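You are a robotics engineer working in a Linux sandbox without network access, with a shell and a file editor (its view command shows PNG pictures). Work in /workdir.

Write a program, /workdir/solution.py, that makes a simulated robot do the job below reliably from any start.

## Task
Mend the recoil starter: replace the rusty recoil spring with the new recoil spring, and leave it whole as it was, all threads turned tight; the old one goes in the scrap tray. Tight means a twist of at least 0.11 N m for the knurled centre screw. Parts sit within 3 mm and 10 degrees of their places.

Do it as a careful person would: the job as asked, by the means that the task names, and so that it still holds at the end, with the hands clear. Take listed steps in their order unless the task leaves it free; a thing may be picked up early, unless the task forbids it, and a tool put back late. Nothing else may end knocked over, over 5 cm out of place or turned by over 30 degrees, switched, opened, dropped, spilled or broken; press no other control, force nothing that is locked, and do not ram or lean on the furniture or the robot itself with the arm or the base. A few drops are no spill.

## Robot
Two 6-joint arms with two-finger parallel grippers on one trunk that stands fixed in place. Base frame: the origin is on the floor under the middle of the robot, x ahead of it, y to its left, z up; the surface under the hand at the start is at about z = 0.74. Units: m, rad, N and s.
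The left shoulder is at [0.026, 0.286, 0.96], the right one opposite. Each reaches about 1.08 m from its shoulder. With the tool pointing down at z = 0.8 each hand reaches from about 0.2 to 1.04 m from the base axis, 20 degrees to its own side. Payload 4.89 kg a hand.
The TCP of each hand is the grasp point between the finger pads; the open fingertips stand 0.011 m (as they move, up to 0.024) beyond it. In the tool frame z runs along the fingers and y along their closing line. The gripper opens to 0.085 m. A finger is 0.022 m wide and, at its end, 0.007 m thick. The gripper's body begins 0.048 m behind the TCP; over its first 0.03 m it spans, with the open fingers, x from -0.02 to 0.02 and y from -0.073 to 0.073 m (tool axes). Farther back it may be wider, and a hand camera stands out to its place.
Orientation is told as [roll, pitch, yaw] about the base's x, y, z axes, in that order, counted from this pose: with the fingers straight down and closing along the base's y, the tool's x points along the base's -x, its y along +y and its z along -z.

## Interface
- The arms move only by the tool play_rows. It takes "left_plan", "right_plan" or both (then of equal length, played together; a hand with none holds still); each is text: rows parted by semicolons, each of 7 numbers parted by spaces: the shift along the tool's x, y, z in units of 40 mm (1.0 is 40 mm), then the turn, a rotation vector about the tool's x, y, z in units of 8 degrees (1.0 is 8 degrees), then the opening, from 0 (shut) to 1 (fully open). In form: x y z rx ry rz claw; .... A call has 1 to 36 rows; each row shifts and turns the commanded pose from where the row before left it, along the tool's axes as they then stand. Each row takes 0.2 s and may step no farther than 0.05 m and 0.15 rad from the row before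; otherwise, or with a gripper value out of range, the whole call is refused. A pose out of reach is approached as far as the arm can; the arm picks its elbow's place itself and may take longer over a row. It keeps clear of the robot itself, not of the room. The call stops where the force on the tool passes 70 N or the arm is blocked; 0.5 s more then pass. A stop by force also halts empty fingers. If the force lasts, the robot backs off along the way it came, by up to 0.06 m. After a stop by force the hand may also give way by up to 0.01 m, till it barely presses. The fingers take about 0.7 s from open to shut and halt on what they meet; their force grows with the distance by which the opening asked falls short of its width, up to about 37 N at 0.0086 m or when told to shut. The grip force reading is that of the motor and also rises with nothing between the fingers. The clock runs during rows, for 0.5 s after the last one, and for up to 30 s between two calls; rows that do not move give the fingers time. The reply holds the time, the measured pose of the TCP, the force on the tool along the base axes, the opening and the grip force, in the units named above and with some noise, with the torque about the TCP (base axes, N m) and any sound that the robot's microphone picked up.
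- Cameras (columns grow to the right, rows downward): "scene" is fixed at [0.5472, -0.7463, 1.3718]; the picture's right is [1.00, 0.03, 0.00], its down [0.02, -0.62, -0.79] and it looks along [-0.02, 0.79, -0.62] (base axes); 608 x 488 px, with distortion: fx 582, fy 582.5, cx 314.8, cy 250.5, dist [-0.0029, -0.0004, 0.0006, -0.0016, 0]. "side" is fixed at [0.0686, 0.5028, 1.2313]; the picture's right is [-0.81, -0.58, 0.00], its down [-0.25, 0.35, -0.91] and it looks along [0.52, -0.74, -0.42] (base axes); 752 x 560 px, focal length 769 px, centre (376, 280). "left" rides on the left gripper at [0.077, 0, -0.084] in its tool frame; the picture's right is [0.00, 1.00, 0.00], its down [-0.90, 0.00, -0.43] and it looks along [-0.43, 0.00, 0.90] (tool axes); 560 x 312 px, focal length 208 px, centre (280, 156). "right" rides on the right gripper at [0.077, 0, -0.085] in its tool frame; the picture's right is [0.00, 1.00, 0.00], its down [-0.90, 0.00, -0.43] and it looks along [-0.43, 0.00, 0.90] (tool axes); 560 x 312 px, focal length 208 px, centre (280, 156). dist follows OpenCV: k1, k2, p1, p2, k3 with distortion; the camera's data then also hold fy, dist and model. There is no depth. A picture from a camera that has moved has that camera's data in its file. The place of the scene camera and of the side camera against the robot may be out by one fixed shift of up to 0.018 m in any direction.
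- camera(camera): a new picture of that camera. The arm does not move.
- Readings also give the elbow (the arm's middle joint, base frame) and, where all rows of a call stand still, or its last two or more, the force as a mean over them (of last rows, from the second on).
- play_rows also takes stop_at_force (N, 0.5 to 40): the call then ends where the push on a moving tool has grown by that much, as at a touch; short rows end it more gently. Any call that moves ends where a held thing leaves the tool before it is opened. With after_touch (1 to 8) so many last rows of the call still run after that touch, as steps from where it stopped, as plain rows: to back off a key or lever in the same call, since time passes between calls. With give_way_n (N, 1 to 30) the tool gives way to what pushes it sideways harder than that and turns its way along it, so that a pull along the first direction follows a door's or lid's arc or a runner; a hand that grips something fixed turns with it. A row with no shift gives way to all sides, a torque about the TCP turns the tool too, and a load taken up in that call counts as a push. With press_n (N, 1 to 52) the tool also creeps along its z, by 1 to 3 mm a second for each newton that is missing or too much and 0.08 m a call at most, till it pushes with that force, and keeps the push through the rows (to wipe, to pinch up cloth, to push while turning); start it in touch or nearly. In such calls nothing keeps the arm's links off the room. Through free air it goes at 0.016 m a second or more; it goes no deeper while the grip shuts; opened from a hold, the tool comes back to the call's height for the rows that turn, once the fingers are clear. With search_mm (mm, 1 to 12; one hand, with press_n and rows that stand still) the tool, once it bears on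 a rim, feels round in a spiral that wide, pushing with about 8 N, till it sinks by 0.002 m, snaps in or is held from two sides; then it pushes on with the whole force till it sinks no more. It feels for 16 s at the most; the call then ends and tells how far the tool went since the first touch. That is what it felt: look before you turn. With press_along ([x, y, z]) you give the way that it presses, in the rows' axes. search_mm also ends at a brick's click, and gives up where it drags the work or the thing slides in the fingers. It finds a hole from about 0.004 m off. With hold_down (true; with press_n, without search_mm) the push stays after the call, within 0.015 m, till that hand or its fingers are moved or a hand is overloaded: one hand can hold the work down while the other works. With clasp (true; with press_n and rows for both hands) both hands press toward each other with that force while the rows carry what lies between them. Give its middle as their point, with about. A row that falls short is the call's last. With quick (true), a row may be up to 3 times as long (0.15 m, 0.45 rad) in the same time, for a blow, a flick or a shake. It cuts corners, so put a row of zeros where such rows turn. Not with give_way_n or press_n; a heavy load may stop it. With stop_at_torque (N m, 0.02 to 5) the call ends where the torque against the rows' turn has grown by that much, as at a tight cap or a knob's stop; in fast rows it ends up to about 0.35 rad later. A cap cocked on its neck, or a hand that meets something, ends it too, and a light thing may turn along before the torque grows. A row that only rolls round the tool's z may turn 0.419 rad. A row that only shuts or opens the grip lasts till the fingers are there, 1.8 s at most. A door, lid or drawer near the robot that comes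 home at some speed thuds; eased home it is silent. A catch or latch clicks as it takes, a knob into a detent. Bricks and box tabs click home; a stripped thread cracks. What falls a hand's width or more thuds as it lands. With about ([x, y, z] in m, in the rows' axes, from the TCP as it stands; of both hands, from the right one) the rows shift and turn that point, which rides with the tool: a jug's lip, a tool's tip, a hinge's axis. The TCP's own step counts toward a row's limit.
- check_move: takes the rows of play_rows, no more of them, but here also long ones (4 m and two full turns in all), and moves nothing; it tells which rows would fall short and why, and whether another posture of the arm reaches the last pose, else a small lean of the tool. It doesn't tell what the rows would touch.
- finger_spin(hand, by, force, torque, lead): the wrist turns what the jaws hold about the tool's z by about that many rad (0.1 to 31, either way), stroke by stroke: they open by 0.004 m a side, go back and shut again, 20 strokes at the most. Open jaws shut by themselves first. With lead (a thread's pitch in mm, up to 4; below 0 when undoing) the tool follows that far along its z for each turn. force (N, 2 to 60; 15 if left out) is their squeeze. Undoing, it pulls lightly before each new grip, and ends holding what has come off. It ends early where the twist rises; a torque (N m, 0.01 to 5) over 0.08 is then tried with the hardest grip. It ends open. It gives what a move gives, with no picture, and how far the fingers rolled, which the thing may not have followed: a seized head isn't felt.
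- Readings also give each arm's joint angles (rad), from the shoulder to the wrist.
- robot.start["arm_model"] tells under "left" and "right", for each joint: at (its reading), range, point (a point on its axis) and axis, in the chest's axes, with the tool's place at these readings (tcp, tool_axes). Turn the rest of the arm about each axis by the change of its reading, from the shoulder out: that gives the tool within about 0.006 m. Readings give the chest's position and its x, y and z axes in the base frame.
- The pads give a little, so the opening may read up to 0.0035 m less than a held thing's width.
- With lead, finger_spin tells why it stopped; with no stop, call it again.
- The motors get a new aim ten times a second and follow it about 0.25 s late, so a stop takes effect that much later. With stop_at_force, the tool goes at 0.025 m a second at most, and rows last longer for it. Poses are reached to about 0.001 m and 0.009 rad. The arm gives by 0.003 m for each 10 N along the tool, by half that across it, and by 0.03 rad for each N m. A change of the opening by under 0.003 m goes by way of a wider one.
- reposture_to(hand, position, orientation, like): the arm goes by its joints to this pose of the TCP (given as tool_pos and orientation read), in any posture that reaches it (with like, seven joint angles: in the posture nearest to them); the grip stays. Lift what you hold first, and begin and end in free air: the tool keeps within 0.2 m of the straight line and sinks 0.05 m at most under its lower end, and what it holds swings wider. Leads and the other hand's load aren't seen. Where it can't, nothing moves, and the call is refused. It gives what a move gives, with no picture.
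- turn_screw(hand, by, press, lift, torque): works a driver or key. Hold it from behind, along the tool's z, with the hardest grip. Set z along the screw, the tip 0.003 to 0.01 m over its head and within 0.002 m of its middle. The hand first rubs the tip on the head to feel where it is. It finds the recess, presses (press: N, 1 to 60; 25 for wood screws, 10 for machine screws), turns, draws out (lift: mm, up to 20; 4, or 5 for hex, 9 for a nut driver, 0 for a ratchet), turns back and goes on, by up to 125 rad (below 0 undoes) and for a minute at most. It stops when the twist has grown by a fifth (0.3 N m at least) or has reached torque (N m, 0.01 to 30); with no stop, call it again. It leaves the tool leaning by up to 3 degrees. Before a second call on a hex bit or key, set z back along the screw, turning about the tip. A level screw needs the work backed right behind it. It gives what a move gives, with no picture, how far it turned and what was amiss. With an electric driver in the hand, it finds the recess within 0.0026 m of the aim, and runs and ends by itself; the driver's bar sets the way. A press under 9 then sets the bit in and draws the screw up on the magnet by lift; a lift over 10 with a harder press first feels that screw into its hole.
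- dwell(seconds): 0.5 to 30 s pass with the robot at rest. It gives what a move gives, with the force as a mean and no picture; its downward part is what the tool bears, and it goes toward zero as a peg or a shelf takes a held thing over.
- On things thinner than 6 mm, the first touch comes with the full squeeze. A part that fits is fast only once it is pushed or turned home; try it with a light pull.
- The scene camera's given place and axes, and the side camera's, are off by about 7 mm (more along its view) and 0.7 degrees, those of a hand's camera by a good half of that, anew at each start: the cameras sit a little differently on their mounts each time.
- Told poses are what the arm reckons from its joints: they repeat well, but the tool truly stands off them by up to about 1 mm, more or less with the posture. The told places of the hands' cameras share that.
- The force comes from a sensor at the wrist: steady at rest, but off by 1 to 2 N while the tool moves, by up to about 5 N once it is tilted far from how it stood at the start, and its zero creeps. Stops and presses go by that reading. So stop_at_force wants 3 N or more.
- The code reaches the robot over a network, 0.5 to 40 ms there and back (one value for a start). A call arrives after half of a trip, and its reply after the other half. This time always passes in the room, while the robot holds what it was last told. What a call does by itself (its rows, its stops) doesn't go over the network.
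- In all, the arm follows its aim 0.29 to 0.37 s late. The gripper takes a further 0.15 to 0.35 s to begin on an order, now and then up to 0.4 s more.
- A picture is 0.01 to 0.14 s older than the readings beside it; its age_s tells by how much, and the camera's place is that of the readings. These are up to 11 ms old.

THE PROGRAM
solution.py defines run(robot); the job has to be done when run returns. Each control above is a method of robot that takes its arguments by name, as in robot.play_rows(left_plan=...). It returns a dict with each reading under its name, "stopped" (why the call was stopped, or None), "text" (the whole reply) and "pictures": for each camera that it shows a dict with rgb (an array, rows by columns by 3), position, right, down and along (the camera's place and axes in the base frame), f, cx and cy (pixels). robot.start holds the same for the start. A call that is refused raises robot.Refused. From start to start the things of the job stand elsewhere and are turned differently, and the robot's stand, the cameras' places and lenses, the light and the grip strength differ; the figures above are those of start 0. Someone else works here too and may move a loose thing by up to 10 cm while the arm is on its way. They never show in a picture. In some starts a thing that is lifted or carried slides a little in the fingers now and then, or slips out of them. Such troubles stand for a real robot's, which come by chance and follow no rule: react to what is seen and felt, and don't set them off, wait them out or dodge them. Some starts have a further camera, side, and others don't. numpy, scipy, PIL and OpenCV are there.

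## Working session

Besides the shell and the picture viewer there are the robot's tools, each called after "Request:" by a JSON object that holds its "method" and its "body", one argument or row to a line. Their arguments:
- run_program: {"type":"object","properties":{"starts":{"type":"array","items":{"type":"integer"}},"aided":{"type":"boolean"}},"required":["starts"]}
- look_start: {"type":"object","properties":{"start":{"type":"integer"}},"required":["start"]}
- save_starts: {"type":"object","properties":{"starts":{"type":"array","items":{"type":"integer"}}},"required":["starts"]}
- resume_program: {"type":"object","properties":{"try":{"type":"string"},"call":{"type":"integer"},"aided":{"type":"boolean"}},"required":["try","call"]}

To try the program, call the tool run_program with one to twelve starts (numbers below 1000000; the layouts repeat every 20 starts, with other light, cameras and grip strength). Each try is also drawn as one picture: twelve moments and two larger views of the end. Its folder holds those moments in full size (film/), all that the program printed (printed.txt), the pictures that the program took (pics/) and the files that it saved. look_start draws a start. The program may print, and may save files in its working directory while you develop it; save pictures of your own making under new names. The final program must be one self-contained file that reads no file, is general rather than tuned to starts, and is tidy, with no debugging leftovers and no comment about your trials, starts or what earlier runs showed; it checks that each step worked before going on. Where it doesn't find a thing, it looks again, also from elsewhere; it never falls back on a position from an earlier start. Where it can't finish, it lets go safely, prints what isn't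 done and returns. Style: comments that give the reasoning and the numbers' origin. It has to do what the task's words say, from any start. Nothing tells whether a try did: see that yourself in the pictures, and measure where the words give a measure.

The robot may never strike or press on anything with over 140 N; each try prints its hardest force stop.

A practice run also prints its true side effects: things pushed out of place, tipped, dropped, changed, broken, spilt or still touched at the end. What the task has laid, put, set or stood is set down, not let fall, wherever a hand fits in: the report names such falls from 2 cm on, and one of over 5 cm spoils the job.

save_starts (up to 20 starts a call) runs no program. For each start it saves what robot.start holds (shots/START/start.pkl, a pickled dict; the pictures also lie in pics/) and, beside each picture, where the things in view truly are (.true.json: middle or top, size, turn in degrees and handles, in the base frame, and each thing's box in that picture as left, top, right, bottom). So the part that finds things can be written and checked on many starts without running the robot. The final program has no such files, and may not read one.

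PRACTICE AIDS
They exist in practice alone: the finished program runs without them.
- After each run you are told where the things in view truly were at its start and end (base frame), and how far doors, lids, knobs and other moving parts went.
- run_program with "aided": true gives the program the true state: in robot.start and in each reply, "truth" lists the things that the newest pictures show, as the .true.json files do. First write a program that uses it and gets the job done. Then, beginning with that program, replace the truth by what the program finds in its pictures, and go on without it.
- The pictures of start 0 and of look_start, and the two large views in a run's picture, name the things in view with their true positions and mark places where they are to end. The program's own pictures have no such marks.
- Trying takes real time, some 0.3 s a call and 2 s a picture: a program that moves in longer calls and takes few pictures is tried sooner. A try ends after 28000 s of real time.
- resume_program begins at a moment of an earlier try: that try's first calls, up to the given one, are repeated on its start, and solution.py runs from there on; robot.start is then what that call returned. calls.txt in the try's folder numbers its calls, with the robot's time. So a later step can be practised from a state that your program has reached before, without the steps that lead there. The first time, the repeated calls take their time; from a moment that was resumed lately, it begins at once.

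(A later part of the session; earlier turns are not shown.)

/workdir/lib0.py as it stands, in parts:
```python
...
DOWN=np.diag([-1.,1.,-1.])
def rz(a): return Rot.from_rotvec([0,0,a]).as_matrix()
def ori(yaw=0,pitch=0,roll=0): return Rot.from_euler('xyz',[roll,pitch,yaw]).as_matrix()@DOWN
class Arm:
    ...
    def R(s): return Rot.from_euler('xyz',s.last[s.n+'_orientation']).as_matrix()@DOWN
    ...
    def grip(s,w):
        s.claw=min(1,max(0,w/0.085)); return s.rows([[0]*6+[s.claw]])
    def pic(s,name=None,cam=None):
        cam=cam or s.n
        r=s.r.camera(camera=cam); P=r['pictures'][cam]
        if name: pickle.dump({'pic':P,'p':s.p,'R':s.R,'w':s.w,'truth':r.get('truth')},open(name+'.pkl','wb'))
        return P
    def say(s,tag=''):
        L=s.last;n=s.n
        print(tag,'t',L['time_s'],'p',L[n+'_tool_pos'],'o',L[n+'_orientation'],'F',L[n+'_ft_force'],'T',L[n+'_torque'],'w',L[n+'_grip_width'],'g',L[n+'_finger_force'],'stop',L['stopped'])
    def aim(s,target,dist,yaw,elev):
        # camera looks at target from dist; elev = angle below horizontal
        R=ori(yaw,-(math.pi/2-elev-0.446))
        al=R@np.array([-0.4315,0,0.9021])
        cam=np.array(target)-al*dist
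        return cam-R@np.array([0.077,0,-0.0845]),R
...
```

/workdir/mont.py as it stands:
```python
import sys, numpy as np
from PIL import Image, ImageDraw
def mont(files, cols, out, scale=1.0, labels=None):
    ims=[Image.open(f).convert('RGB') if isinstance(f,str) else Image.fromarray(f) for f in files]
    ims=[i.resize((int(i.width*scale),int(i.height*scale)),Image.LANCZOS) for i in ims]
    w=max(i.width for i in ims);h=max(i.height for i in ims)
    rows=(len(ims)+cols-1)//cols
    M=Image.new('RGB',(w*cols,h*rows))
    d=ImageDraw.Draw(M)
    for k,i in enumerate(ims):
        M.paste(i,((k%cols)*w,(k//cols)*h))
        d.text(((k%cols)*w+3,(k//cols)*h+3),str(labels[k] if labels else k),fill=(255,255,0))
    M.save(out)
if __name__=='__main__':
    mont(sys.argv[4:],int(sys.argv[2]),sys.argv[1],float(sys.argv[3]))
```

```bash
cd /workdir; python3 -c "
import pickle,numpy as np
from lib0 import *
np.set_printoptions(precision=4,suppress=True)
for i in range(20):
    s=pickle.load(open(f'shots/{i}/start.pkl','rb'))
    P=s['pictures']['left'];R=Rot.from_euler('xyz',s['left_orientation']).as_matrix()@DOWN
    print(i,P['rgb'].shape,P['f'],P['cx'],P['cy'],P.get('dist'),R.T@(P['position']-s['left_tool_pos']),R.T@P['along'],s['left_orientation'],s['left_grip_width'],s['pictures']['scene']['rgb'].shape,s['pictures']['scene'].get('model'),s['pictures']['scene'].get('dist'))
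from mont import mont
mont([f'shots/{i}/pics/000_left.png' for i in range(20)],4,'m.png',0.85)
"
```

```text
0 (312, 560, 3) 207.7 280.0 156.0 None [ 0.0768  0.0003 -0.0844] [-0.4315 -0.0004  0.9021] [0.0, 0.0, 0.0] 0.0852 (488, 608, 3) radial [-0.0029 -0.0004  0.0006 -0.0016  0.    ]
1 (312, 560, 3) 207.7 280.0 156.0 None [ 0.0779 -0.0005 -0.0845] [-0.43   -0.0005  0.9029] [0.0, 0.0, 0.0] 0.0852 (488, 608, 3) radial [-0.0029 -0.0004  0.0006 -0.0016  0.    ]
2 (312, 560, 3) 207.7 280.0 156.0 None [ 0.0766 -0.0011 -0.0845] [-0.4298  0.0004  0.903 ] [-0.002, 0.0, -0.002] 0.0851 (488, 608, 3) radial [-0.0029 -0.0004  0.0006 -0.0016  0.    ]
3 (312, 560, 3) 207.7 280.0 156.0 None [ 0.0761 -0.001  -0.0847] [-0.4298  0.0006  0.9029] [0.0, 0.0, 0.0] 0.0851 (488, 608, 3) radial [-0.0029 -0.0004  0.0006 -0.0016  0.    ]
4 (312, 560, 3) 207.7 280.0 156.0 None [ 0.0773  0.0009 -0.0844] [-0.43   -0.001   0.9028] [0.0, 0.0, 0.002] 0.0851 (488, 608, 3) radial [-0.0029 -0.0004  0.0006 -0.0016  0.    ]
5 (312, 560, 3) 207.7 280.0 156.0 None [ 0.078   0.0004 -0.0842] [-0.4311 -0.0013  0.9023] [0.0, 0.0, 0.0] 0.0852 (488, 608, 3) radial [-0.0029 -0.0004  0.0006 -0.0016  0.    ]
6 (312, 560, 3) 207.7 280.0 156.0 None [ 0.0773  0.0008 -0.0846] [-0.4306 -0.0004  0.9025] [0.0, 0.0, 0.0] 0.0852 (488, 608, 3) radial [-0.0029 -0.0004  0.0006 -0.0016  0.    ]
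7 (312, 560, 3) 207.7 280.0 156.0 None [ 0.076  -0.0001 -0.0843] [-0.4293  0.0024  0.9032] [0.0, 0.0, 0.0] 0.0853 (488, 608, 3) radial [-0.0029 -0.0004  0.0006 -0.0016  0.    ]
8 (312, 560, 3) 207.7 280.0 156.0 None [ 0.0773 -0.0009 -0.0843] [-0.4311  0.001   0.9022] [0.0, 0.0, 0.0] 0.0853 (488, 608, 3) radial [-0.0029 -0.0004  0.0006 -0.0016  0.    ]
9 (312, 560, 3) 207.7 280.0 156.0 None [ 0.0762  0.0011 -0.0843] [-0.4325 -0.0004  0.9017] [0.0, 0.0, 0.0] 0.0853 (488, 608, 3) radial [-0.0029 -0.0004  0.0006 -0.0016  0.    ]
10 (312, 560, 3) 207.7 280.0 156.0 None [ 0.0764 -0.0008 -0.0844] [-0.4293 -0.0011  0.9031] [0.0, 0.002, -0.003] 0.0853 (488, 608, 3) radial [-0.0029 -0.0004  0.0006 -0.0016  0.    ]
11 (312, 560, 3) 207.7 280.0 156.0 None [ 0.0766 -0.0008 -0.0847] [-0.4298 -0.0007  0.9029] [0.0, 0.0, 0.0] 0.0852 (488, 608, 3) radial [-0.0029 -0.0004  0.0006 -0.0016  0.    ]
12 (312, 560, 3) 207.7 280.0 156.0 None [ 0.0777  0.0007 -0.0842] [-0.4314 -0.0007  0.9022] [0.0, 0.0, 0.0] 0.0852 (488, 608, 3) radial [-0.0029 -0.0004  0.0006 -0.0016  0.    ]
13 (312, 560, 3) 207.7 280.0 156.0 None [ 0.0777  0.0008 -0.0841] [-0.4321 -0.0013  0.9019] [0.0, 0.0, 0.0] 0.0851 (488, 608, 3) radial [-0.0029 -0.0004  0.0006 -0.0016  0.    ]
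14 (312, 560, 3) 207.7 280.0 156.0 None [ 0.0771  0.0006 -0.0844] [-0.4306  0.0001  0.9025] [0.0, 0.0, 0.0] 0.0851 (488, 608, 3) radial [-0.0029 -0.0004  0.0006 -0.0016  0.    ]
15 (312, 560, 3) 207.7 280.0 156.0 None [ 0.0762 -0.0008 -0.0842] [-0.43   -0.001   0.9028] [0.0, 0.0, 0.0] 0.0851 (488, 608, 3) radial [-0.0029 -0.0004  0.0006 -0.0016  0.    ]
16 (312, 560, 3) 207.7 280.0 156.0 None [ 0.0771 -0.0007 -0.0845] [-0.4305 -0.0017  0.9026] [0.0, 0.0, -0.002] 0.085 (488, 608, 3) radial [-0.0029 -0.0004  0.0006 -0.0016  0.    ]
17 (312, 560, 3) 207.7 280.0 156.0 None [ 0.0761  0.0009 -0.0842] [-0.4299 -0.0007  0.9029] [0.0, 0.0, 0.002] 0.0853 (488, 608, 3) radial [-0.0029 -0.0004  0.0006 -0.0016  0.    ]
18 (312, 560, 3) 207.7 280.0 156.0 None [ 0.0765  0.0007 -0.0844] [-0.4298  0.0012  0.9029] [0.0, 0.0, 0.0] 0.0852 (488, 608, 3) radial [-0.0029 -0.0004  0.0006 -0.0016  0.    ]
19 (312, 560, 3) 207.7 280.0 156.0 None [ 0.0772 -0.0002 -0.0845] [-0.431  -0.0009  0.9024] [0.004, -0.002, -0.003] 0.0853 (488, 608, 3) radial [-0.0029 -0.0004  0.0006 -0.0016  0.    ]
```

View /workdir/m.png

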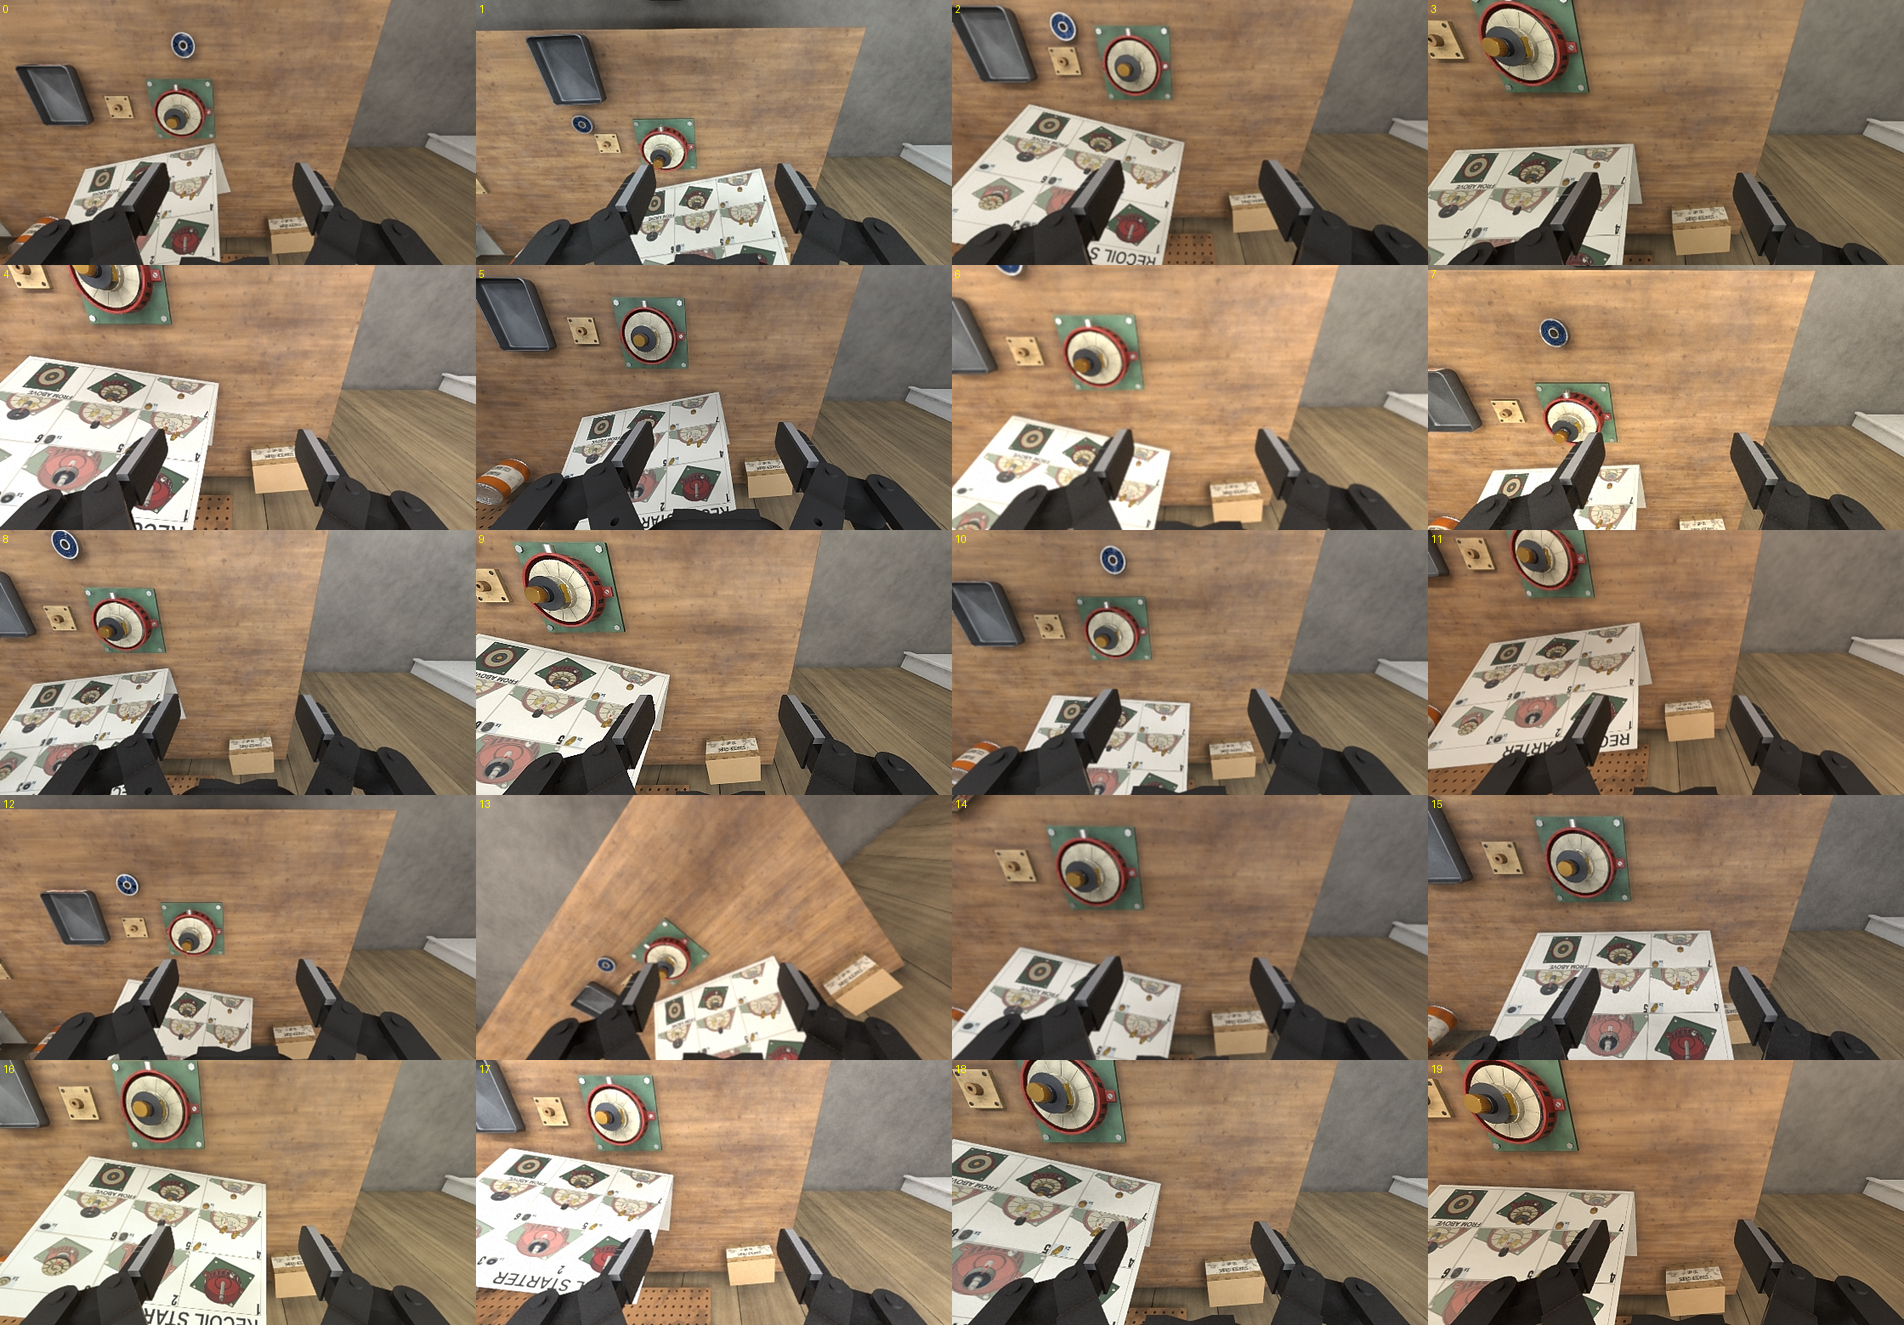

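```bash
cd /workdir; cat lib0.py > solution.py; cat >> solution.py <<'E'
class Log:
    def __init__(s,robot):
        s.r=robot;s.start=robot.start;s.T={};s.Refused=robot.Refused;s.upd(robot.start,'start');s.hist=[]
    def upd(s,r,what):
        k=0
        for t in r.get('truth',[]):
            if 'centre' not in t: continue
            n=t['name']
            if 'pawl' in n: n+=str(k);k+=1
            s.T[n]=t
    def __getattr__(s,n):
        f=getattr(s.r,n)
        def g(**kw):
            r=f(**kw);s.upd(r,n)
            extra=[l for l in r['text'].split('\n') if not l.startswith(('left','right','chest','time','fingers','strokes')) and 'as much as was asked' not in l]
            if extra: print('  !!',r['time_s'],n,extra)
            s.hist.append((n,{k:v for k,v in r.items() if k!='pictures'}))
            return r
        return g
def run(robot):
    robot=Log(robot)
    try: job(robot)
    finally: pickle.dump(robot.hist,open('hist.pkl','wb'))
def job(robot):
    L=Arm(robot,'left');Rr=Arm(robot,'right')
    def at(n): return np.array(robot.T[n]['centre'])
    def rel(n):
        d=L.R.T@(at(n)-L.p); print('   ',L.last['time_s'],n,'in hand',(d*1000).round(1),'tilt',robot.T[n]['tilt'],'w',L.w,'g',L.last['left_finger_force']);return d
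    def P(xy,z): return np.array([xy[0],xy[1],z])
    def go(xy,z,yaw=None,**k): return L.go(P(xy,z),None if yaw is None else ori(yaw),**k)
    Rr.go([0.45,-0.55,1.15])
    go(L.p,1.12);L.go([0.55,0.1,1.12],ori(0,0.446),tail=2);L.pic('survey')
    c=at('rope reel')[:2];a=math.radians(robot.T['rope reel']['yaw']+90)
    B=lambda x,y:c+(rz(a)@[x,y,0])[:2]
    Y=a-math.pi/2
    go(c,1.0,a,tail=2);L.pic('cal0')
    go(c,0.875,a+1.57,tail=2);L.pic('cal1')
    go(c,0.875,a,tail=2);L.pic('cal2')
    p,R=L.aim(P(c,0.8),0.17,a,1.57);L.go(p,R,tail=2);L.pic('cal3')
    go(c,0.875,Y,tail=2);L.pic('cal4')
    def pick(n,dz,w,yaw,tag,zt=0.87):
        for k in range(3):
            q=at(n);go(L.p,max(zt,L.p[2]));go(q,zt,yaw);L.grip(w);go(q,max(q[2]+dz+0.035,0.8),tail=2);L.pic(tag+'_pre')
            if np.linalg.norm(at(n)-q)<0.003: break
            print('MOVED',n,q,at(n))
        q=at(n);go(q,q[2]+dz,step=0.006,stop_at_force=5);L.grip(0);L.pic(tag+'_grip');rel(n)
        go(L.p,zt,step=0.008);L.pic(tag+'_up');rel(n)
    def put(n,xy,zc,w,tag,zt=0.87,pre=0.01,keep=False):
        go(xy,zt,step=0.02,tail=2);L.pic(tag+'_over');d=rel(n)
        if L.w<0.01: raise RuntimeError('lost '+n)
        xy=xy-(L.R@d)[:2]*(np.abs(d[:2]).max()>0.0015)
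        go(xy,min(zt,zc+d[2]+pre),step=0.02,tail=2);L.pic(tag+'_low');rel(n)
        go(xy,zc+d[2]-0.005,step=0.004,stop_at_force=4);L.pic(tag+'_down');print('put',n,at(n),robot.T[n]['tilt'],'wanted',zc,L.F)
        if not keep: L.grip(w);go(L.p,L.p[2]+0.04,tail=2);L.pic(tag+'_after');go(L.p,zt)
    L.grip(0.04);go(c,0.8475,step=0.006,tail=2);L.pic('screw_pre')
    for i in range(8):
        r=robot.finger_spin(hand='left',by=-31,force=30,lead=-1.0,torque=0.5);L.last=r;L.say('undo')
        if L.w<0.028: break
        L.claw=0.036/0.085;go(c,L.p[2],Y)
    L.claw=0;rel('knurled centre screw');L.pic('screw_grip')
    go(L.p,0.88,step=0.006);rel('knurled centre screw');L.pic('screw_up');go(c,0.88,a)
    put('knurled centre screw',B(-0.01,-0.165),0.763,0.04,'screw_stand',0.88,0.018)
    pick('cam plate',0.023,0.04,a,'cam')
    put('cam plate',B(-0.02,0.30),0.746,0.04,'cam_table')
    pick('rope reel',0.021,0.068,Y,'reel',0.875)
    put('rope reel',B(-0.06,0.17),0.758,0.068,'reel_table',0.875)
    pick('rusty recoil spring',0.019,0.066,a,'old')
    t=at('scrap tray')[:2]
    if np.linalg.norm(t-[0.06,0.42])>0.9: t=B(-0.15,0.0)
    put('rusty recoil spring',t,0.750,0.066,'old_tray')
    pick('new recoil spring',0.019,0.08,a,'new')
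    put('new recoil spring',c,0.761,0.066,'new_in',pre=0.075)
    pick('rope reel',0.021,0.068,Y,'reel2',0.875)
    put('rope reel',c,0.785,0.068,'reel_in',0.875,0.06)
    pick('cam plate',0.023,0.04,a,'cam2')
    put('cam plate',c,0.815,0.04,'cam_in',pre=0.02)
    pick('knurled centre screw',0.0245,0.04,a,'screw2',0.88)
    put('knurled centre screw',c,0.829,0.04,'screw_in',0.88,0.012,keep=True)
    for i in range(6):
        r=robot.finger_spin(hand='left',by=31,force=15,lead=1.0,torque=0.16);L.last=r;L.say('do up')
        if r['stopped']: break
        L.claw=0.036/0.085;go(c,L.p[2],a)
    L.claw=0.05/0.085;go(c,0.88,a,tail=2);L.pic('end')
E
```

```text
(no output)
```

Request:
{"method": "run_program", "body": {
  "starts": [1,2,3,4,5,6],
  "aided": true
}}

```text
start 1: the program crashed; ended at 6 s after 4 calls; force stops 0; side effects: none; picture: runs/012_start1/film.png
truly, at the start (base frame, m): new recoil spring middle [0.64, -0.095, 0.747], turned -176.0 degrees; rope reel middle [0.71, 0.12, 0.785], turned -90.0 degrees; yellow starter pawl middle [0.71, 0.102, 0.8], turned -90.0 degrees; yellow starter pawl middle [0.71, 0.138, 0.8], turned 90.0 degrees; cam plate middle [0.71, 0.12, 0.815], turned -90.0 degrees; knurled centre screw middle [0.71, 0.12, 0.823], turned -90.0 degrees; scrap tray top [0.506, -0.076, 0.744], turned -88.0 degrees; scrap tray middle [0.506, -0.076, 0.754], turned 92.0 degrees; bronze pivot bush middle [0.74, -0.52, 0.757], turned -90.0 degrees; rubber damper middle [0.798, -0.52, 0.756], turned -90.0 degrees; bronze pivot bush middle [0.74, -0.57, 0.757], turned -90.0 degrees; blue retaining cap middle [0.856, -0.52, 0.754], turned -90.0 degrees
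truly, at the end (base frame, m): new recoil spring middle [0.64, -0.095, 0.747], turned -176.0 degrees; rope reel middle [0.71, 0.12, 0.785], turned -90.0 degrees; yellow starter pawl middle [0.71, 0.102, 0.8], turned -90.0 degrees; yellow starter pawl middle [0.71, 0.138, 0.8], turned 90.0 degrees; cam plate middle [0.71, 0.12, 0.815], turned -90.0 degrees; knurled centre screw middle [0.71, 0.12, 0.823], turned -90.0 degrees; scrap tray top [0.506, -0.076, 0.744], turned -88.0 degrees; scrap tray middle [0.506, -0.076, 0.754], turned 92.0 degrees
Traceback (most recent call last):
  File "solution.py", line 79, in run
    try: job(robot)
         ~~~^^^^^^^
  File "solution.py", line 89, in job
    go(L.p,1.12);L.go([0.55,0.1,1.12],ori(0,0.446),tail=2);L.pic('survey')
                                                           ~~~~~^^^^^^^^^^
  File "solution.py", line 40, in pic
    r=s.r.camera(camera=cam); P=r['pictures'][cam]
  File "solution.py", line 73, in g
    if extra: print('  !!',r['time_s'],n,extra)
                           ~^^^^^^^^^^
KeyError: 'time_s'

start 2: the program crashed; ended at 5 s after 4 calls; force stops 0; side effects: none; picture: runs/012_start2/film.png
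truly, at the start (base frame, m): new recoil spring middle [0.431, -0.125, 0.747], turned 6.0 degrees; rope reel middle [0.51, 0.02, 0.785], turned -90.0 degrees; yellow starter pawl middle [0.51, 0.002, 0.8], turned -90.0 degrees; yellow starter pawl middle [0.51, 0.039, 0.8], turned 90.0 degrees; cam plate middle [0.51, 0.02, 0.815], turned -90.0 degrees; knurled centre screw middle [0.51, 0.02, 0.823], turned -90.0 degrees; scrap tray top [0.47, -0.285, 0.744], turned 90.0 degrees; starter leaflet middle [0.754, -0.097, 0.873], turned -106.0 degrees; scrap tray middle [0.47, -0.285, 0.754], turned -90.0 degrees
truly, at the end (base frame, m): new recoil spring middle [0.431, -0.125, 0.747], turned 6.0 degrees; rope reel middle [0.51, 0.02, 0.785], turned -90.0 degrees; yellow starter pawl middle [0.51, 0.002, 0.8], turned -90.0 degrees; yellow starter pawl middle [0.51, 0.039, 0.8], turned 90.0 degrees; cam plate middle [0.51, 0.02, 0.815], turned -90.0 degrees; knurled centre screw middle [0.51, 0.02, 0.823], turned -90.0 degrees; scrap tray top [0.47, -0.285, 0.744], turned 90.0 degrees; starter leaflet middle [0.754, -0.097, 0.873], turned -106.0 degrees; bronze pivot bush middle [0.54, -0.62, 0.757], turned -90.0 degrees; bronze pivot bush middle [0.54, -0.67, 0.757], turned -90.0 degrees; rubber damper middle [0.598, -0.62, 0.756], turned -90.0 degrees; rubber damper middle [0.598, -0.67, 0.756], turned -90.0 degrees
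Traceback (most recent call last):
  File "solution.py", line 79, in run
    try: job(robot)
         ~~~^^^^^^^
  File "solution.py", line 89, in job
    go(L.p,1.12);L.go([0.55,0.1,1.12],ori(0,0.446),tail=2);L.pic('survey')
                                                           ~~~~~^^^^^^^^^^
  File "solution.py", line 40, in pic
    r=s.r.camera(camera=cam); P=r['pictures'][cam]
  File "solution.py", line 73, in g
    if extra: print('  !!',r['time_s'],n,extra)
                           ~^^^^^^^^^^
KeyError: 'time_s'

start 3: the program crashed; ended at 7 s after 4 calls; force stops 0; side effects: none; picture: runs/012_start3/film.png
truly, at the start (base frame, m): new recoil spring middle [0.389, -0.005, 0.747], turned 168.0 degrees; rope reel middle [0.56, 0.17, 0.785], turned -90.0 degrees; yellow starter pawl middle [0.56, 0.152, 0.8], turned -90.0 degrees; yellow starter pawl middle [0.56, 0.189, 0.8], turned 90.0 degrees; friction coil middle [0.56, 0.17, 0.801], turned -90.0 degrees; cam plate middle [0.56, 0.17, 0.815], turned -90.0 degrees; knurled centre screw middle [0.56, 0.17, 0.823], turned -90.0 degrees; scrap tray top [0.52, -0.135, 0.744], turned 90.0 degrees; scrap tray middle [0.52, -0.135, 0.754], turned -90.0 degrees; rubber damper middle [0.648, -0.47, 0.756], turned -90.0 degrees; bronze pivot bush middle [0.59, -0.47, 0.757], turned -90.0 degrees; blue retaining cap middle [0.706, -0.47, 0.754], turned -90.0 degrees; starter leaflet middle [0.866, 0.128, 0.873], turned -87.0 degrees; rubber damper middle [0.648, -0.52, 0.756], turned -90.0 degrees; bronze pivot bush middle [0.59, -0.52, 0.757], turned -90.0 degrees; blue retaining cap middle [0.706, -0.52, 0.754], turned -90.0 degrees
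truly, at the end (base frame, m): new recoil spring middle [0.389, -0.005, 0.747], turned 168.0 degrees; rope reel middle [0.56, 0.17, 0.785], turned -90.0 degrees; yellow starter pawl middle [0.56, 0.152, 0.8], turned -90.0 degrees; yellow starter pawl middle [0.56, 0.189, 0.8], turned 90.0 degrees; friction coil middle [0.56, 0.17, 0.801], turned -90.0 degrees; cam plate middle [0.56, 0.17, 0.815], turned -90.0 degrees; knurled centre screw middle [0.56, 0.17, 0.823], turned -90.0 degrees; scrap tray top [0.52, -0.135, 0.744], turned 90.0 degrees; bronze pivot bush middle [0.59, -0.52, 0.757], turned -90.0 degrees; bronze pivot bush middle [0.59, -0.47, 0.757], turned -90.0 degrees; starter leaflet middle [0.866, 0.128, 0.873], turned -87.0 degrees; rubber damper middle [0.648, -0.52, 0.756], turned -90.0 degrees; scrap tray middle [0.52, -0.135, 0.754], turned -90.0 degrees; rubber damper middle [0.648, -0.47, 0.756], turned -90.0 degrees
Traceback (most recent call last):
  File "solution.py", line 79, in run
    try: job(robot)
         ~~~^^^^^^^
  File "solution.py", line 89, in job
    go(L.p,1.12);L.go([0.55,0.1,1.12],ori(0,0.446),tail=2);L.pic('survey')
                                                           ~~~~~^^^^^^^^^^
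  File "solution.py", line 40, in pic
    r=s.r.camera(camera=cam); P=r['pictures'][cam]
  File "solution.py", line 73, in g
    if extra: print('  !!',r['time_s'],n,extra)
                           ~^^^^^^^^^^
KeyError: 'time_s'

start 4: the program crashed; ended at 7 s after 4 calls; force stops 0; side effects: none; picture: runs/012_start4/film.png
truly, at the start (base frame, m): new recoil spring middle [0.375, 0.118, 0.747], turned 137.0 degrees; rope reel middle [0.51, 0.12, 0.785], turned -90.0 degrees; yellow starter pawl middle [0.51, 0.102, 0.8], turned -90.0 degrees; yellow starter pawl middle [0.51, 0.139, 0.8], turned 90.0 degrees; friction coil middle [0.51, 0.12, 0.801], turned -90.0 degrees; cam plate middle [0.51, 0.12, 0.815], turned -90.0 degrees; knurled centre screw middle [0.51, 0.12, 0.823], turned -90.0 degrees; scrap tray top [0.47, -0.185, 0.744], turned 90.0 degrees; scrap tray middle [0.47, -0.185, 0.754], turned -90.0 degrees; starter leaflet middle [0.784, 0.072, 0.873], turned -99.0 degrees; starter grips carton middle [0.95, 0.45, 0.78], turned -83.0 degrees
truly, at the end (base frame, m): new recoil spring middle [0.375, 0.118, 0.747], turned 137.0 degrees; rope reel middle [0.51, 0.12, 0.785], turned -90.0 degrees; yellow starter pawl middle [0.51, 0.102, 0.8], turned -90.0 degrees; yellow starter pawl middle [0.51, 0.139, 0.8], turned 90.0 degrees; friction coil middle [0.51, 0.12, 0.801], turned -90.0 degrees; cam plate middle [0.51, 0.12, 0.815], turned -90.0 degrees; knurled centre screw middle [0.51, 0.12, 0.823], turned -90.0 degrees; scrap tray top [0.47, -0.185, 0.744], turned 90.0 degrees; starter leaflet middle [0.784, 0.072, 0.873], turned -99.0 degrees; bronze pivot bush middle [0.54, -0.57, 0.757], turned -90.0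 degrees; bronze pivot bush middle [0.54, -0.52, 0.757], turned -90.0 degrees; rubber damper middle [0.598, -0.57, 0.756], turned -90.0 degrees; rubber damper middle [0.598, -0.52, 0.756], turned -90.0 degrees; needle bearing middle [0.656, -0.67, 0.773], turned -90.0 degrees; blue retaining cap middle [0.656, -0.52, 0.754], turned -90.0 degrees
Traceback (most recent call last):
  File "solution.py", line 79, in run
    try: job(robot)
         ~~~^^^^^^^
  File "solution.py", line 89, in job
    go(L.p,1.12);L.go([0.55,0.1,1.12],ori(0,0.446),tail=2);L.pic('survey')
                                                           ~~~~~^^^^^^^^^^
  File "solution.py", line 40, in pic
    r=s.r.camera(camera=cam); P=r['pictures'][cam]
  File "solution.py", line 73, in g
    if extra: print('  !!',r['time_s'],n,extra)
                           ~^^^^^^^^^^
KeyError: 'time_s'

start 5: the program crashed; ended at 5 s after 4 calls; force stops 0; side effects: none; picture: runs/012_start5/film.png
truly, at the start (base frame, m): new recoil spring middle [0.314, -0.028, 0.747], turned -146.0 degrees; rope reel middle [0.51, 0.02, 0.785], turned -90.0 degrees; yellow starter pawl middle [0.51, 0.002, 0.8], turned -90.0 degrees; yellow starter pawl middle [0.51, 0.038, 0.8], turned 90.0 degrees; friction coil middle [0.51, 0.02, 0.801], turned -90.0 degrees; cam plate middle [0.51, 0.02, 0.815], turned -90.0 degrees; knurled centre screw middle [0.51, 0.02, 0.823], turned -90.0 degrees; scrap tray top [0.47, -0.285, 0.744], turned 90.0 degrees; scrap tray middle [0.47, -0.285, 0.754], turned -90.0 degrees; starter leaflet middle [0.797, -0.002, 0.873], turned -78.0 degrees
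truly, at the end (base frame, m): new recoil spring middle [0.314, -0.028, 0.747], turned -146.0 degrees; rope reel middle [0.51, 0.02, 0.785], turned -90.0 degrees; yellow starter pawl middle [0.51, 0.002, 0.8], turned -90.0 degrees; yellow starter pawl middle [0.51, 0.038, 0.8], turned 90.0 degrees; friction coil middle [0.51, 0.02, 0.801], turned -90.0 degrees; cam plate middle [0.51, 0.02, 0.815], turned -90.0 degrees; knurled centre screw middle [0.51, 0.02, 0.823], turned -90.0 degrees; scrap tray top [0.47, -0.285, 0.744], turned 90.0 degrees; starter leaflet middle [0.797, -0.002, 0.873], turned -78.0 degrees; bronze pivot bush middle [0.54, -0.62, 0.757], turned -90.0 degrees; bronze pivot bush middle [0.54, -0.67, 0.757], turned -90.0 degrees; rubber damper middle [0.598, -0.62, 0.756], turned -90.0 degrees; rubber damper middle [0.598, -0.67, 0.756], turned -90.0 degrees
Traceback (most recent call last):
  File "solution.py", line 79, in run
    try: job(robot)
         ~~~^^^^^^^
  File "solution.py", line 89, in job
    go(L.p,1.12);L.go([0.55,0.1,1.12],ori(0,0.446),tail=2);L.pic('survey')
                                                           ~~~~~^^^^^^^^^^
  File "solution.py", line 40, in pic
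    r=s.r.camera(camera=cam); P=r['pictures'][cam]
  File "solution.py", line 73, in g
    if extra: print('  !!',r['time_s'],n,extra)
                           ~^^^^^^^^^^
KeyError: 'time_s'

start 6: the program crashed; ended at 7 s after 4 calls; force stops 0; side effects: none; picture: runs/012_start6/film.png
truly, at the start (base frame, m): new recoil spring middle [0.386, 0.041, 0.747], turned -140.0 degrees; rope reel middle [0.56, 0.17, 0.785], turned -90.0 degrees; yellow starter pawl middle [0.56, 0.152, 0.8], turned -90.0 degrees; yellow starter pawl middle [0.56, 0.189, 0.8], turned 90.0 degrees; cam plate middle [0.56, 0.17, 0.815], turned -90.0 degrees; knurled centre screw middle [0.56, 0.17, 0.823], turned -90.0 degrees; scrap tray top [0.52, -0.135, 0.744], turned 90.0 degrees; scrap tray middle [0.52, -0.135, 0.754], turned -90.0 degrees; starter leaflet middle [0.867, 0.076, 0.873], turned -107.0 degrees
truly, at the end (base frame, m): new recoil spring middle [0.386, 0.041, 0.747], turned -140.0 degrees; rope reel middle [0.56, 0.17, 0.785], turned -90.0 degrees; yellow starter pawl middle [0.56, 0.152, 0.8], turned -90.0 degrees; yellow starter pawl middle [0.56, 0.189, 0.8], turned 90.0 degrees; cam plate middle [0.56, 0.17, 0.815], turned -90.0 degrees; knurled centre screw middle [0.56, 0.17, 0.823], turned -90.0 degrees; scrap tray top [0.52, -0.135, 0.744], turned 90.0 degrees; bronze pivot bush middle [0.59, -0.52, 0.757], turned -90.0 degrees; bronze pivot bush middle [0.59, -0.47, 0.757], turned -90.0 degrees; starter leaflet middle [0.867, 0.076, 0.873], turned -107.0 degrees; rubber damper middle [0.648, -0.52, 0.756], turned -90.0 degrees; scrap tray middle [0.52, -0.135, 0.754], turned -90.0 degrees; rubber damper middle [0.648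, -0.47, 0.756], turned -90.0 degrees
Traceback (most recent call last):
  File "solution.py", line 79, in run
    try: job(robot)
         ~~~^^^^^^^
  File "solution.py", line 89, in job
    go(L.p,1.12);L.go([0.55,0.1,1.12],ori(0,0.446),tail=2);L.pic('survey')
                                                           ~~~~~^^^^^^^^^^
  File "solution.py", line 40, in pic
    r=s.r.camera(camera=cam); P=r['pictures'][cam]
  File "solution.py", line 73, in g
    if extra: print('  !!',r['time_s'],n,extra)
                           ~^^^^^^^^^^
KeyError: 'time_s'
```

```bash
cd /workdir; ls runs
```

```text
002_start0
003_start0
004_start0
005_start0
006_start0
007_start0
008_start0
009_start0
010_start0
011_start0
012_start1
012_start2
012_start3
012_start4
012_start5
012_start6
```

```bash
cd /workdir; sed -i "s/if extra: print('  !!',r\['time_s'\],n,extra)/if extra and n!='camera': print('  !!',r.get('time_s'),n,extra)/" solution.py; sed -i "s/^def run(robot):/def run(robot):\n    import sys;sys.stdout=open('log.txt','w',buffering=1)/" solution.py; cp solution.py aided1.py
```

```text
(no output)
```

Request:
{"method": "run_program", "body": {
  "starts": [1,2,3,4],
  "aided": true
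}}

```text
start 1: the program crashed; ended at 418 s after 39 calls; force stops 0; side effects: none; picture: runs/013_start1/film.png
truly, at the start (base frame, m): new recoil spring middle [0.64, -0.095, 0.747], turned -176.0 degrees; rope reel middle [0.71, 0.12, 0.785], turned -90.0 degrees; yellow starter pawl middle [0.71, 0.102, 0.8], turned -90.0 degrees; yellow starter pawl middle [0.71, 0.138, 0.8], turned 90.0 degrees; cam plate middle [0.71, 0.12, 0.815], turned -90.0 degrees; knurled centre screw middle [0.71, 0.12, 0.823], turned -90.0 degrees; scrap tray top [0.506, -0.076, 0.744], turned -88.0 degrees; scrap tray middle [0.506, -0.076, 0.754], turned 92.0 degrees; bronze pivot bush middle [0.74, -0.52, 0.757], turned -90.0 degrees; rubber damper middle [0.798, -0.52, 0.756], turned -90.0 degrees; bronze pivot bush middle [0.74, -0.57, 0.757], turned -90.0 degrees; blue retaining cap middle [0.856, -0.52, 0.754], turned -90.0 degrees
truly, at the end (base frame, m): new recoil spring middle [0.64, -0.095, 0.747], turned -176.0 degrees; rope reel middle [0.71, 0.12, 0.785], turned -90.0 degrees; yellow starter pawl middle [0.71, 0.102, 0.8], turned -90.0 degrees; yellow starter pawl middle [0.71, 0.138, 0.8], turned 90.0 degrees; cam plate middle [0.71, 0.12, 0.815], turned -90.0 degrees; knurled centre screw middle [0.71, 0.12, 0.829], turned 158.0 degrees; scrap tray top [0.506, -0.076, 0.744], turned -88.0 degrees; scrap tray middle [0.506, -0.076, 0.754], turned 92.0 degrees; starter leaflet middle [0.935, 0.215, 0.873], turned -77.0 degrees
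Traceback (most recent call last):
  File "solution.py", line 80, in run
    try: job(robot)
         ~~~^^^^^^^
  File "solution.py", line 120, in job
    put('knurled centre screw',B(-0.01,-0.165),0.763,0.04,'screw_stand',0.88,0.018)
    ~~~^^^^^^^^^^^^^^^^^^^^^^^^^^^^^^^^^^^^^^^^^^^^^^^^^^^^^^^^^^^^^^^^^^^^^^^^^^^^
  File "solution.py", line 108, in put
    if L.w<0.01: raise RuntimeError('lost '+n)
                 ^^^^^^^^^^^^^^^^^^^^^^^^^^^^^
RuntimeError: lost knurled centre screw

start 2: the program ran to its end; ended at 570 s after 179 calls; force stops 0; side effects: none; picture: runs/013_start2/film.png
truly, at the start (base frame, m): new recoil spring middle [0.431, -0.125, 0.747], turned 6.0 degrees; rope reel middle [0.51, 0.02, 0.785], turned -90.0 degrees; yellow starter pawl middle [0.51, 0.002, 0.8], turned -90.0 degrees; yellow starter pawl middle [0.51, 0.039, 0.8], turned 90.0 degrees; cam plate middle [0.51, 0.02, 0.815], turned -90.0 degrees; knurled centre screw middle [0.51, 0.02, 0.823], turned -90.0 degrees; scrap tray top [0.47, -0.285, 0.744], turned 90.0 degrees; starter leaflet middle [0.754, -0.097, 0.873], turned -106.0 degrees; scrap tray middle [0.47, -0.285, 0.754], turned -90.0 degrees
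truly, at the end (base frame, m): new recoil spring middle [0.51, 0.021, 0.761], turned 8.0 degrees; rope reel middle [0.51, 0.02, 0.785], turned -90.0 degrees; yellow starter pawl middle [0.511, 0.001, 0.8], turned -90.0 degrees; yellow starter pawl middle [0.51, 0.038, 0.8], turned 90.0 degrees; cam plate middle [0.51, 0.02, 0.815], turned -90.0 degrees; knurled centre screw middle [0.51, 0.02, 0.823], turned 108.0 degrees; rusty recoil spring middle [0.47, -0.285, 0.75], turned -95.0 degrees; scrap tray top [0.47, -0.285, 0.744], turned 90.0 degrees; starter leaflet middle [0.754, -0.097, 0.873], turned -106.0 degrees; scrap tray middle [0.47, -0.285, 0.754], turned -90.0 degrees; bronze pivot bush middle [0.54, -0.62, 0.757], turned -90.0 degrees; bronze pivot bush middle [0.54, -0.67, 0.757], turned -90.0 degrees

start 3: the program ran to its end; ended at 589 s after 181 calls; force stops 0; side effects: none; picture: runs/013_start3/film.png
truly, at the start (base frame, m): new recoil spring middle [0.389, -0.005, 0.747], turned 168.0 degrees; rope reel middle [0.56, 0.17, 0.785], turned -90.0 degrees; yellow starter pawl middle [0.56, 0.152, 0.8], turned -90.0 degrees; yellow starter pawl middle [0.56, 0.189, 0.8], turned 90.0 degrees; friction coil middle [0.56, 0.17, 0.801], turned -90.0 degrees; cam plate middle [0.56, 0.17, 0.815], turned -90.0 degrees; knurled centre screw middle [0.56, 0.17, 0.823], turned -90.0 degrees; scrap tray top [0.52, -0.135, 0.744], turned 90.0 degrees; scrap tray middle [0.52, -0.135, 0.754], turned -90.0 degrees; rubber damper middle [0.648, -0.47, 0.756], turned -90.0 degrees; bronze pivot bush middle [0.59, -0.47, 0.757], turned -90.0 degrees; blue retaining cap middle [0.706, -0.47, 0.754], turned -90.0 degrees; starter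 leaflet middle [0.866, 0.128, 0.873], turned -87.0 degrees; rubber damper middle [0.648, -0.52, 0.756], turned -90.0 degrees; bronze pivot bush middle [0.59, -0.52, 0.757], turned -90.0 degrees; blue retaining cap middle [0.706, -0.52, 0.754], turned -90.0 degrees
truly, at the end (base frame, m): new recoil spring middle [0.559, 0.171, 0.761], turned 167.0 degrees; rope reel middle [0.56, 0.17, 0.785], turned -90.0 degrees; yellow starter pawl middle [0.56, 0.151, 0.8], turned -90.0 degrees; yellow starter pawl middle [0.56, 0.188, 0.8], turned 90.0 degrees; friction coil middle [0.56, 0.17, 0.801], turned -90.0 degrees; cam plate middle [0.56, 0.17, 0.815], turned -90.0 degrees; knurled centre screw middle [0.56, 0.17, 0.823], turned 117.0 degrees; rusty recoil spring middle [0.52, -0.135, 0.75], turned -90.0 degrees; scrap tray top [0.52, -0.135, 0.744], turned 90.0 degrees; starter leaflet middle [0.866, 0.128, 0.873], turned -87.0 degrees; scrap tray middle [0.52, -0.135, 0.754], turned -90.0 degrees; bronze pivot bush middle [0.59, -0.52, 0.757], turned -90.0 degrees; bronze pivot bush middle [0.59, -0.47, 0.757], turned -90.0 degrees; rubber damper middle [0.648, -0.52, 0.756], turned -90.0 degrees; rubber damper middle [0.648, -0.47, 0.756], turned -90.0 degrees

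start 4: the program ran to its end; ended at 575 s after 179 calls; force stops 0; side effects: none; picture: runs/013_start4/film.png
truly, at the start (base frame, m): new recoil spring middle [0.375, 0.118, 0.747], turned 137.0 degrees; rope reel middle [0.51, 0.12, 0.785], turned -90.0 degrees; yellow starter pawl middle [0.51, 0.102, 0.8], turned -90.0 degrees; yellow starter pawl middle [0.51, 0.139, 0.8], turned 90.0 degrees; friction coil middle [0.51, 0.12, 0.801], turned -90.0 degrees; cam plate middle [0.51, 0.12, 0.815], turned -90.0 degrees; knurled centre screw middle [0.51, 0.12, 0.823], turned -90.0 degrees; scrap tray top [0.47, -0.185, 0.744], turned 90.0 degrees; scrap tray middle [0.47, -0.185, 0.754], turned -90.0 degrees; starter leaflet middle [0.784, 0.072, 0.873], turned -99.0 degrees; starter grips carton middle [0.95, 0.45, 0.78], turned -83.0 degrees
truly, at the end (base frame, m): new recoil spring middle [0.51, 0.12, 0.761], turned 127.0 degrees; rope reel middle [0.51, 0.12, 0.785], turned -90.0 degrees; yellow starter pawl middle [0.511, 0.102, 0.8], turned -91.0 degrees; yellow starter pawl middle [0.51, 0.139, 0.8], turned 90.0 degrees; friction coil middle [0.51, 0.12, 0.801], turned -93.0 degrees; cam plate middle [0.51, 0.12, 0.815], turned -90.0 degrees; knurled centre screw middle [0.51, 0.12, 0.823], turned 153.0 degrees; rusty recoil spring middle [0.471, -0.185, 0.75], turned -90.0 degrees; scrap tray top [0.47, -0.185, 0.744], turned 90.0 degrees; starter leaflet middle [0.784, 0.072, 0.873], turned -99.0 degrees; scrap tray middle [0.47, -0.185, 0.754], turned -90.0 degrees; bronze pivot bush middle [0.54, -0.57, 0.757], turned -90.0 degrees; bronze pivot bush middle [0.54, -0.52, 0.757], turned -90.0 degrees; rubber damper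 middle [0.598, -0.57, 0.756], turned -90.0 degrees; rubber damper middle [0.598, -0.52, 0.756], turned -90.0 degrees; needle bearing middle [0.656, -0.67, 0.773], turned -90.0 degrees
```

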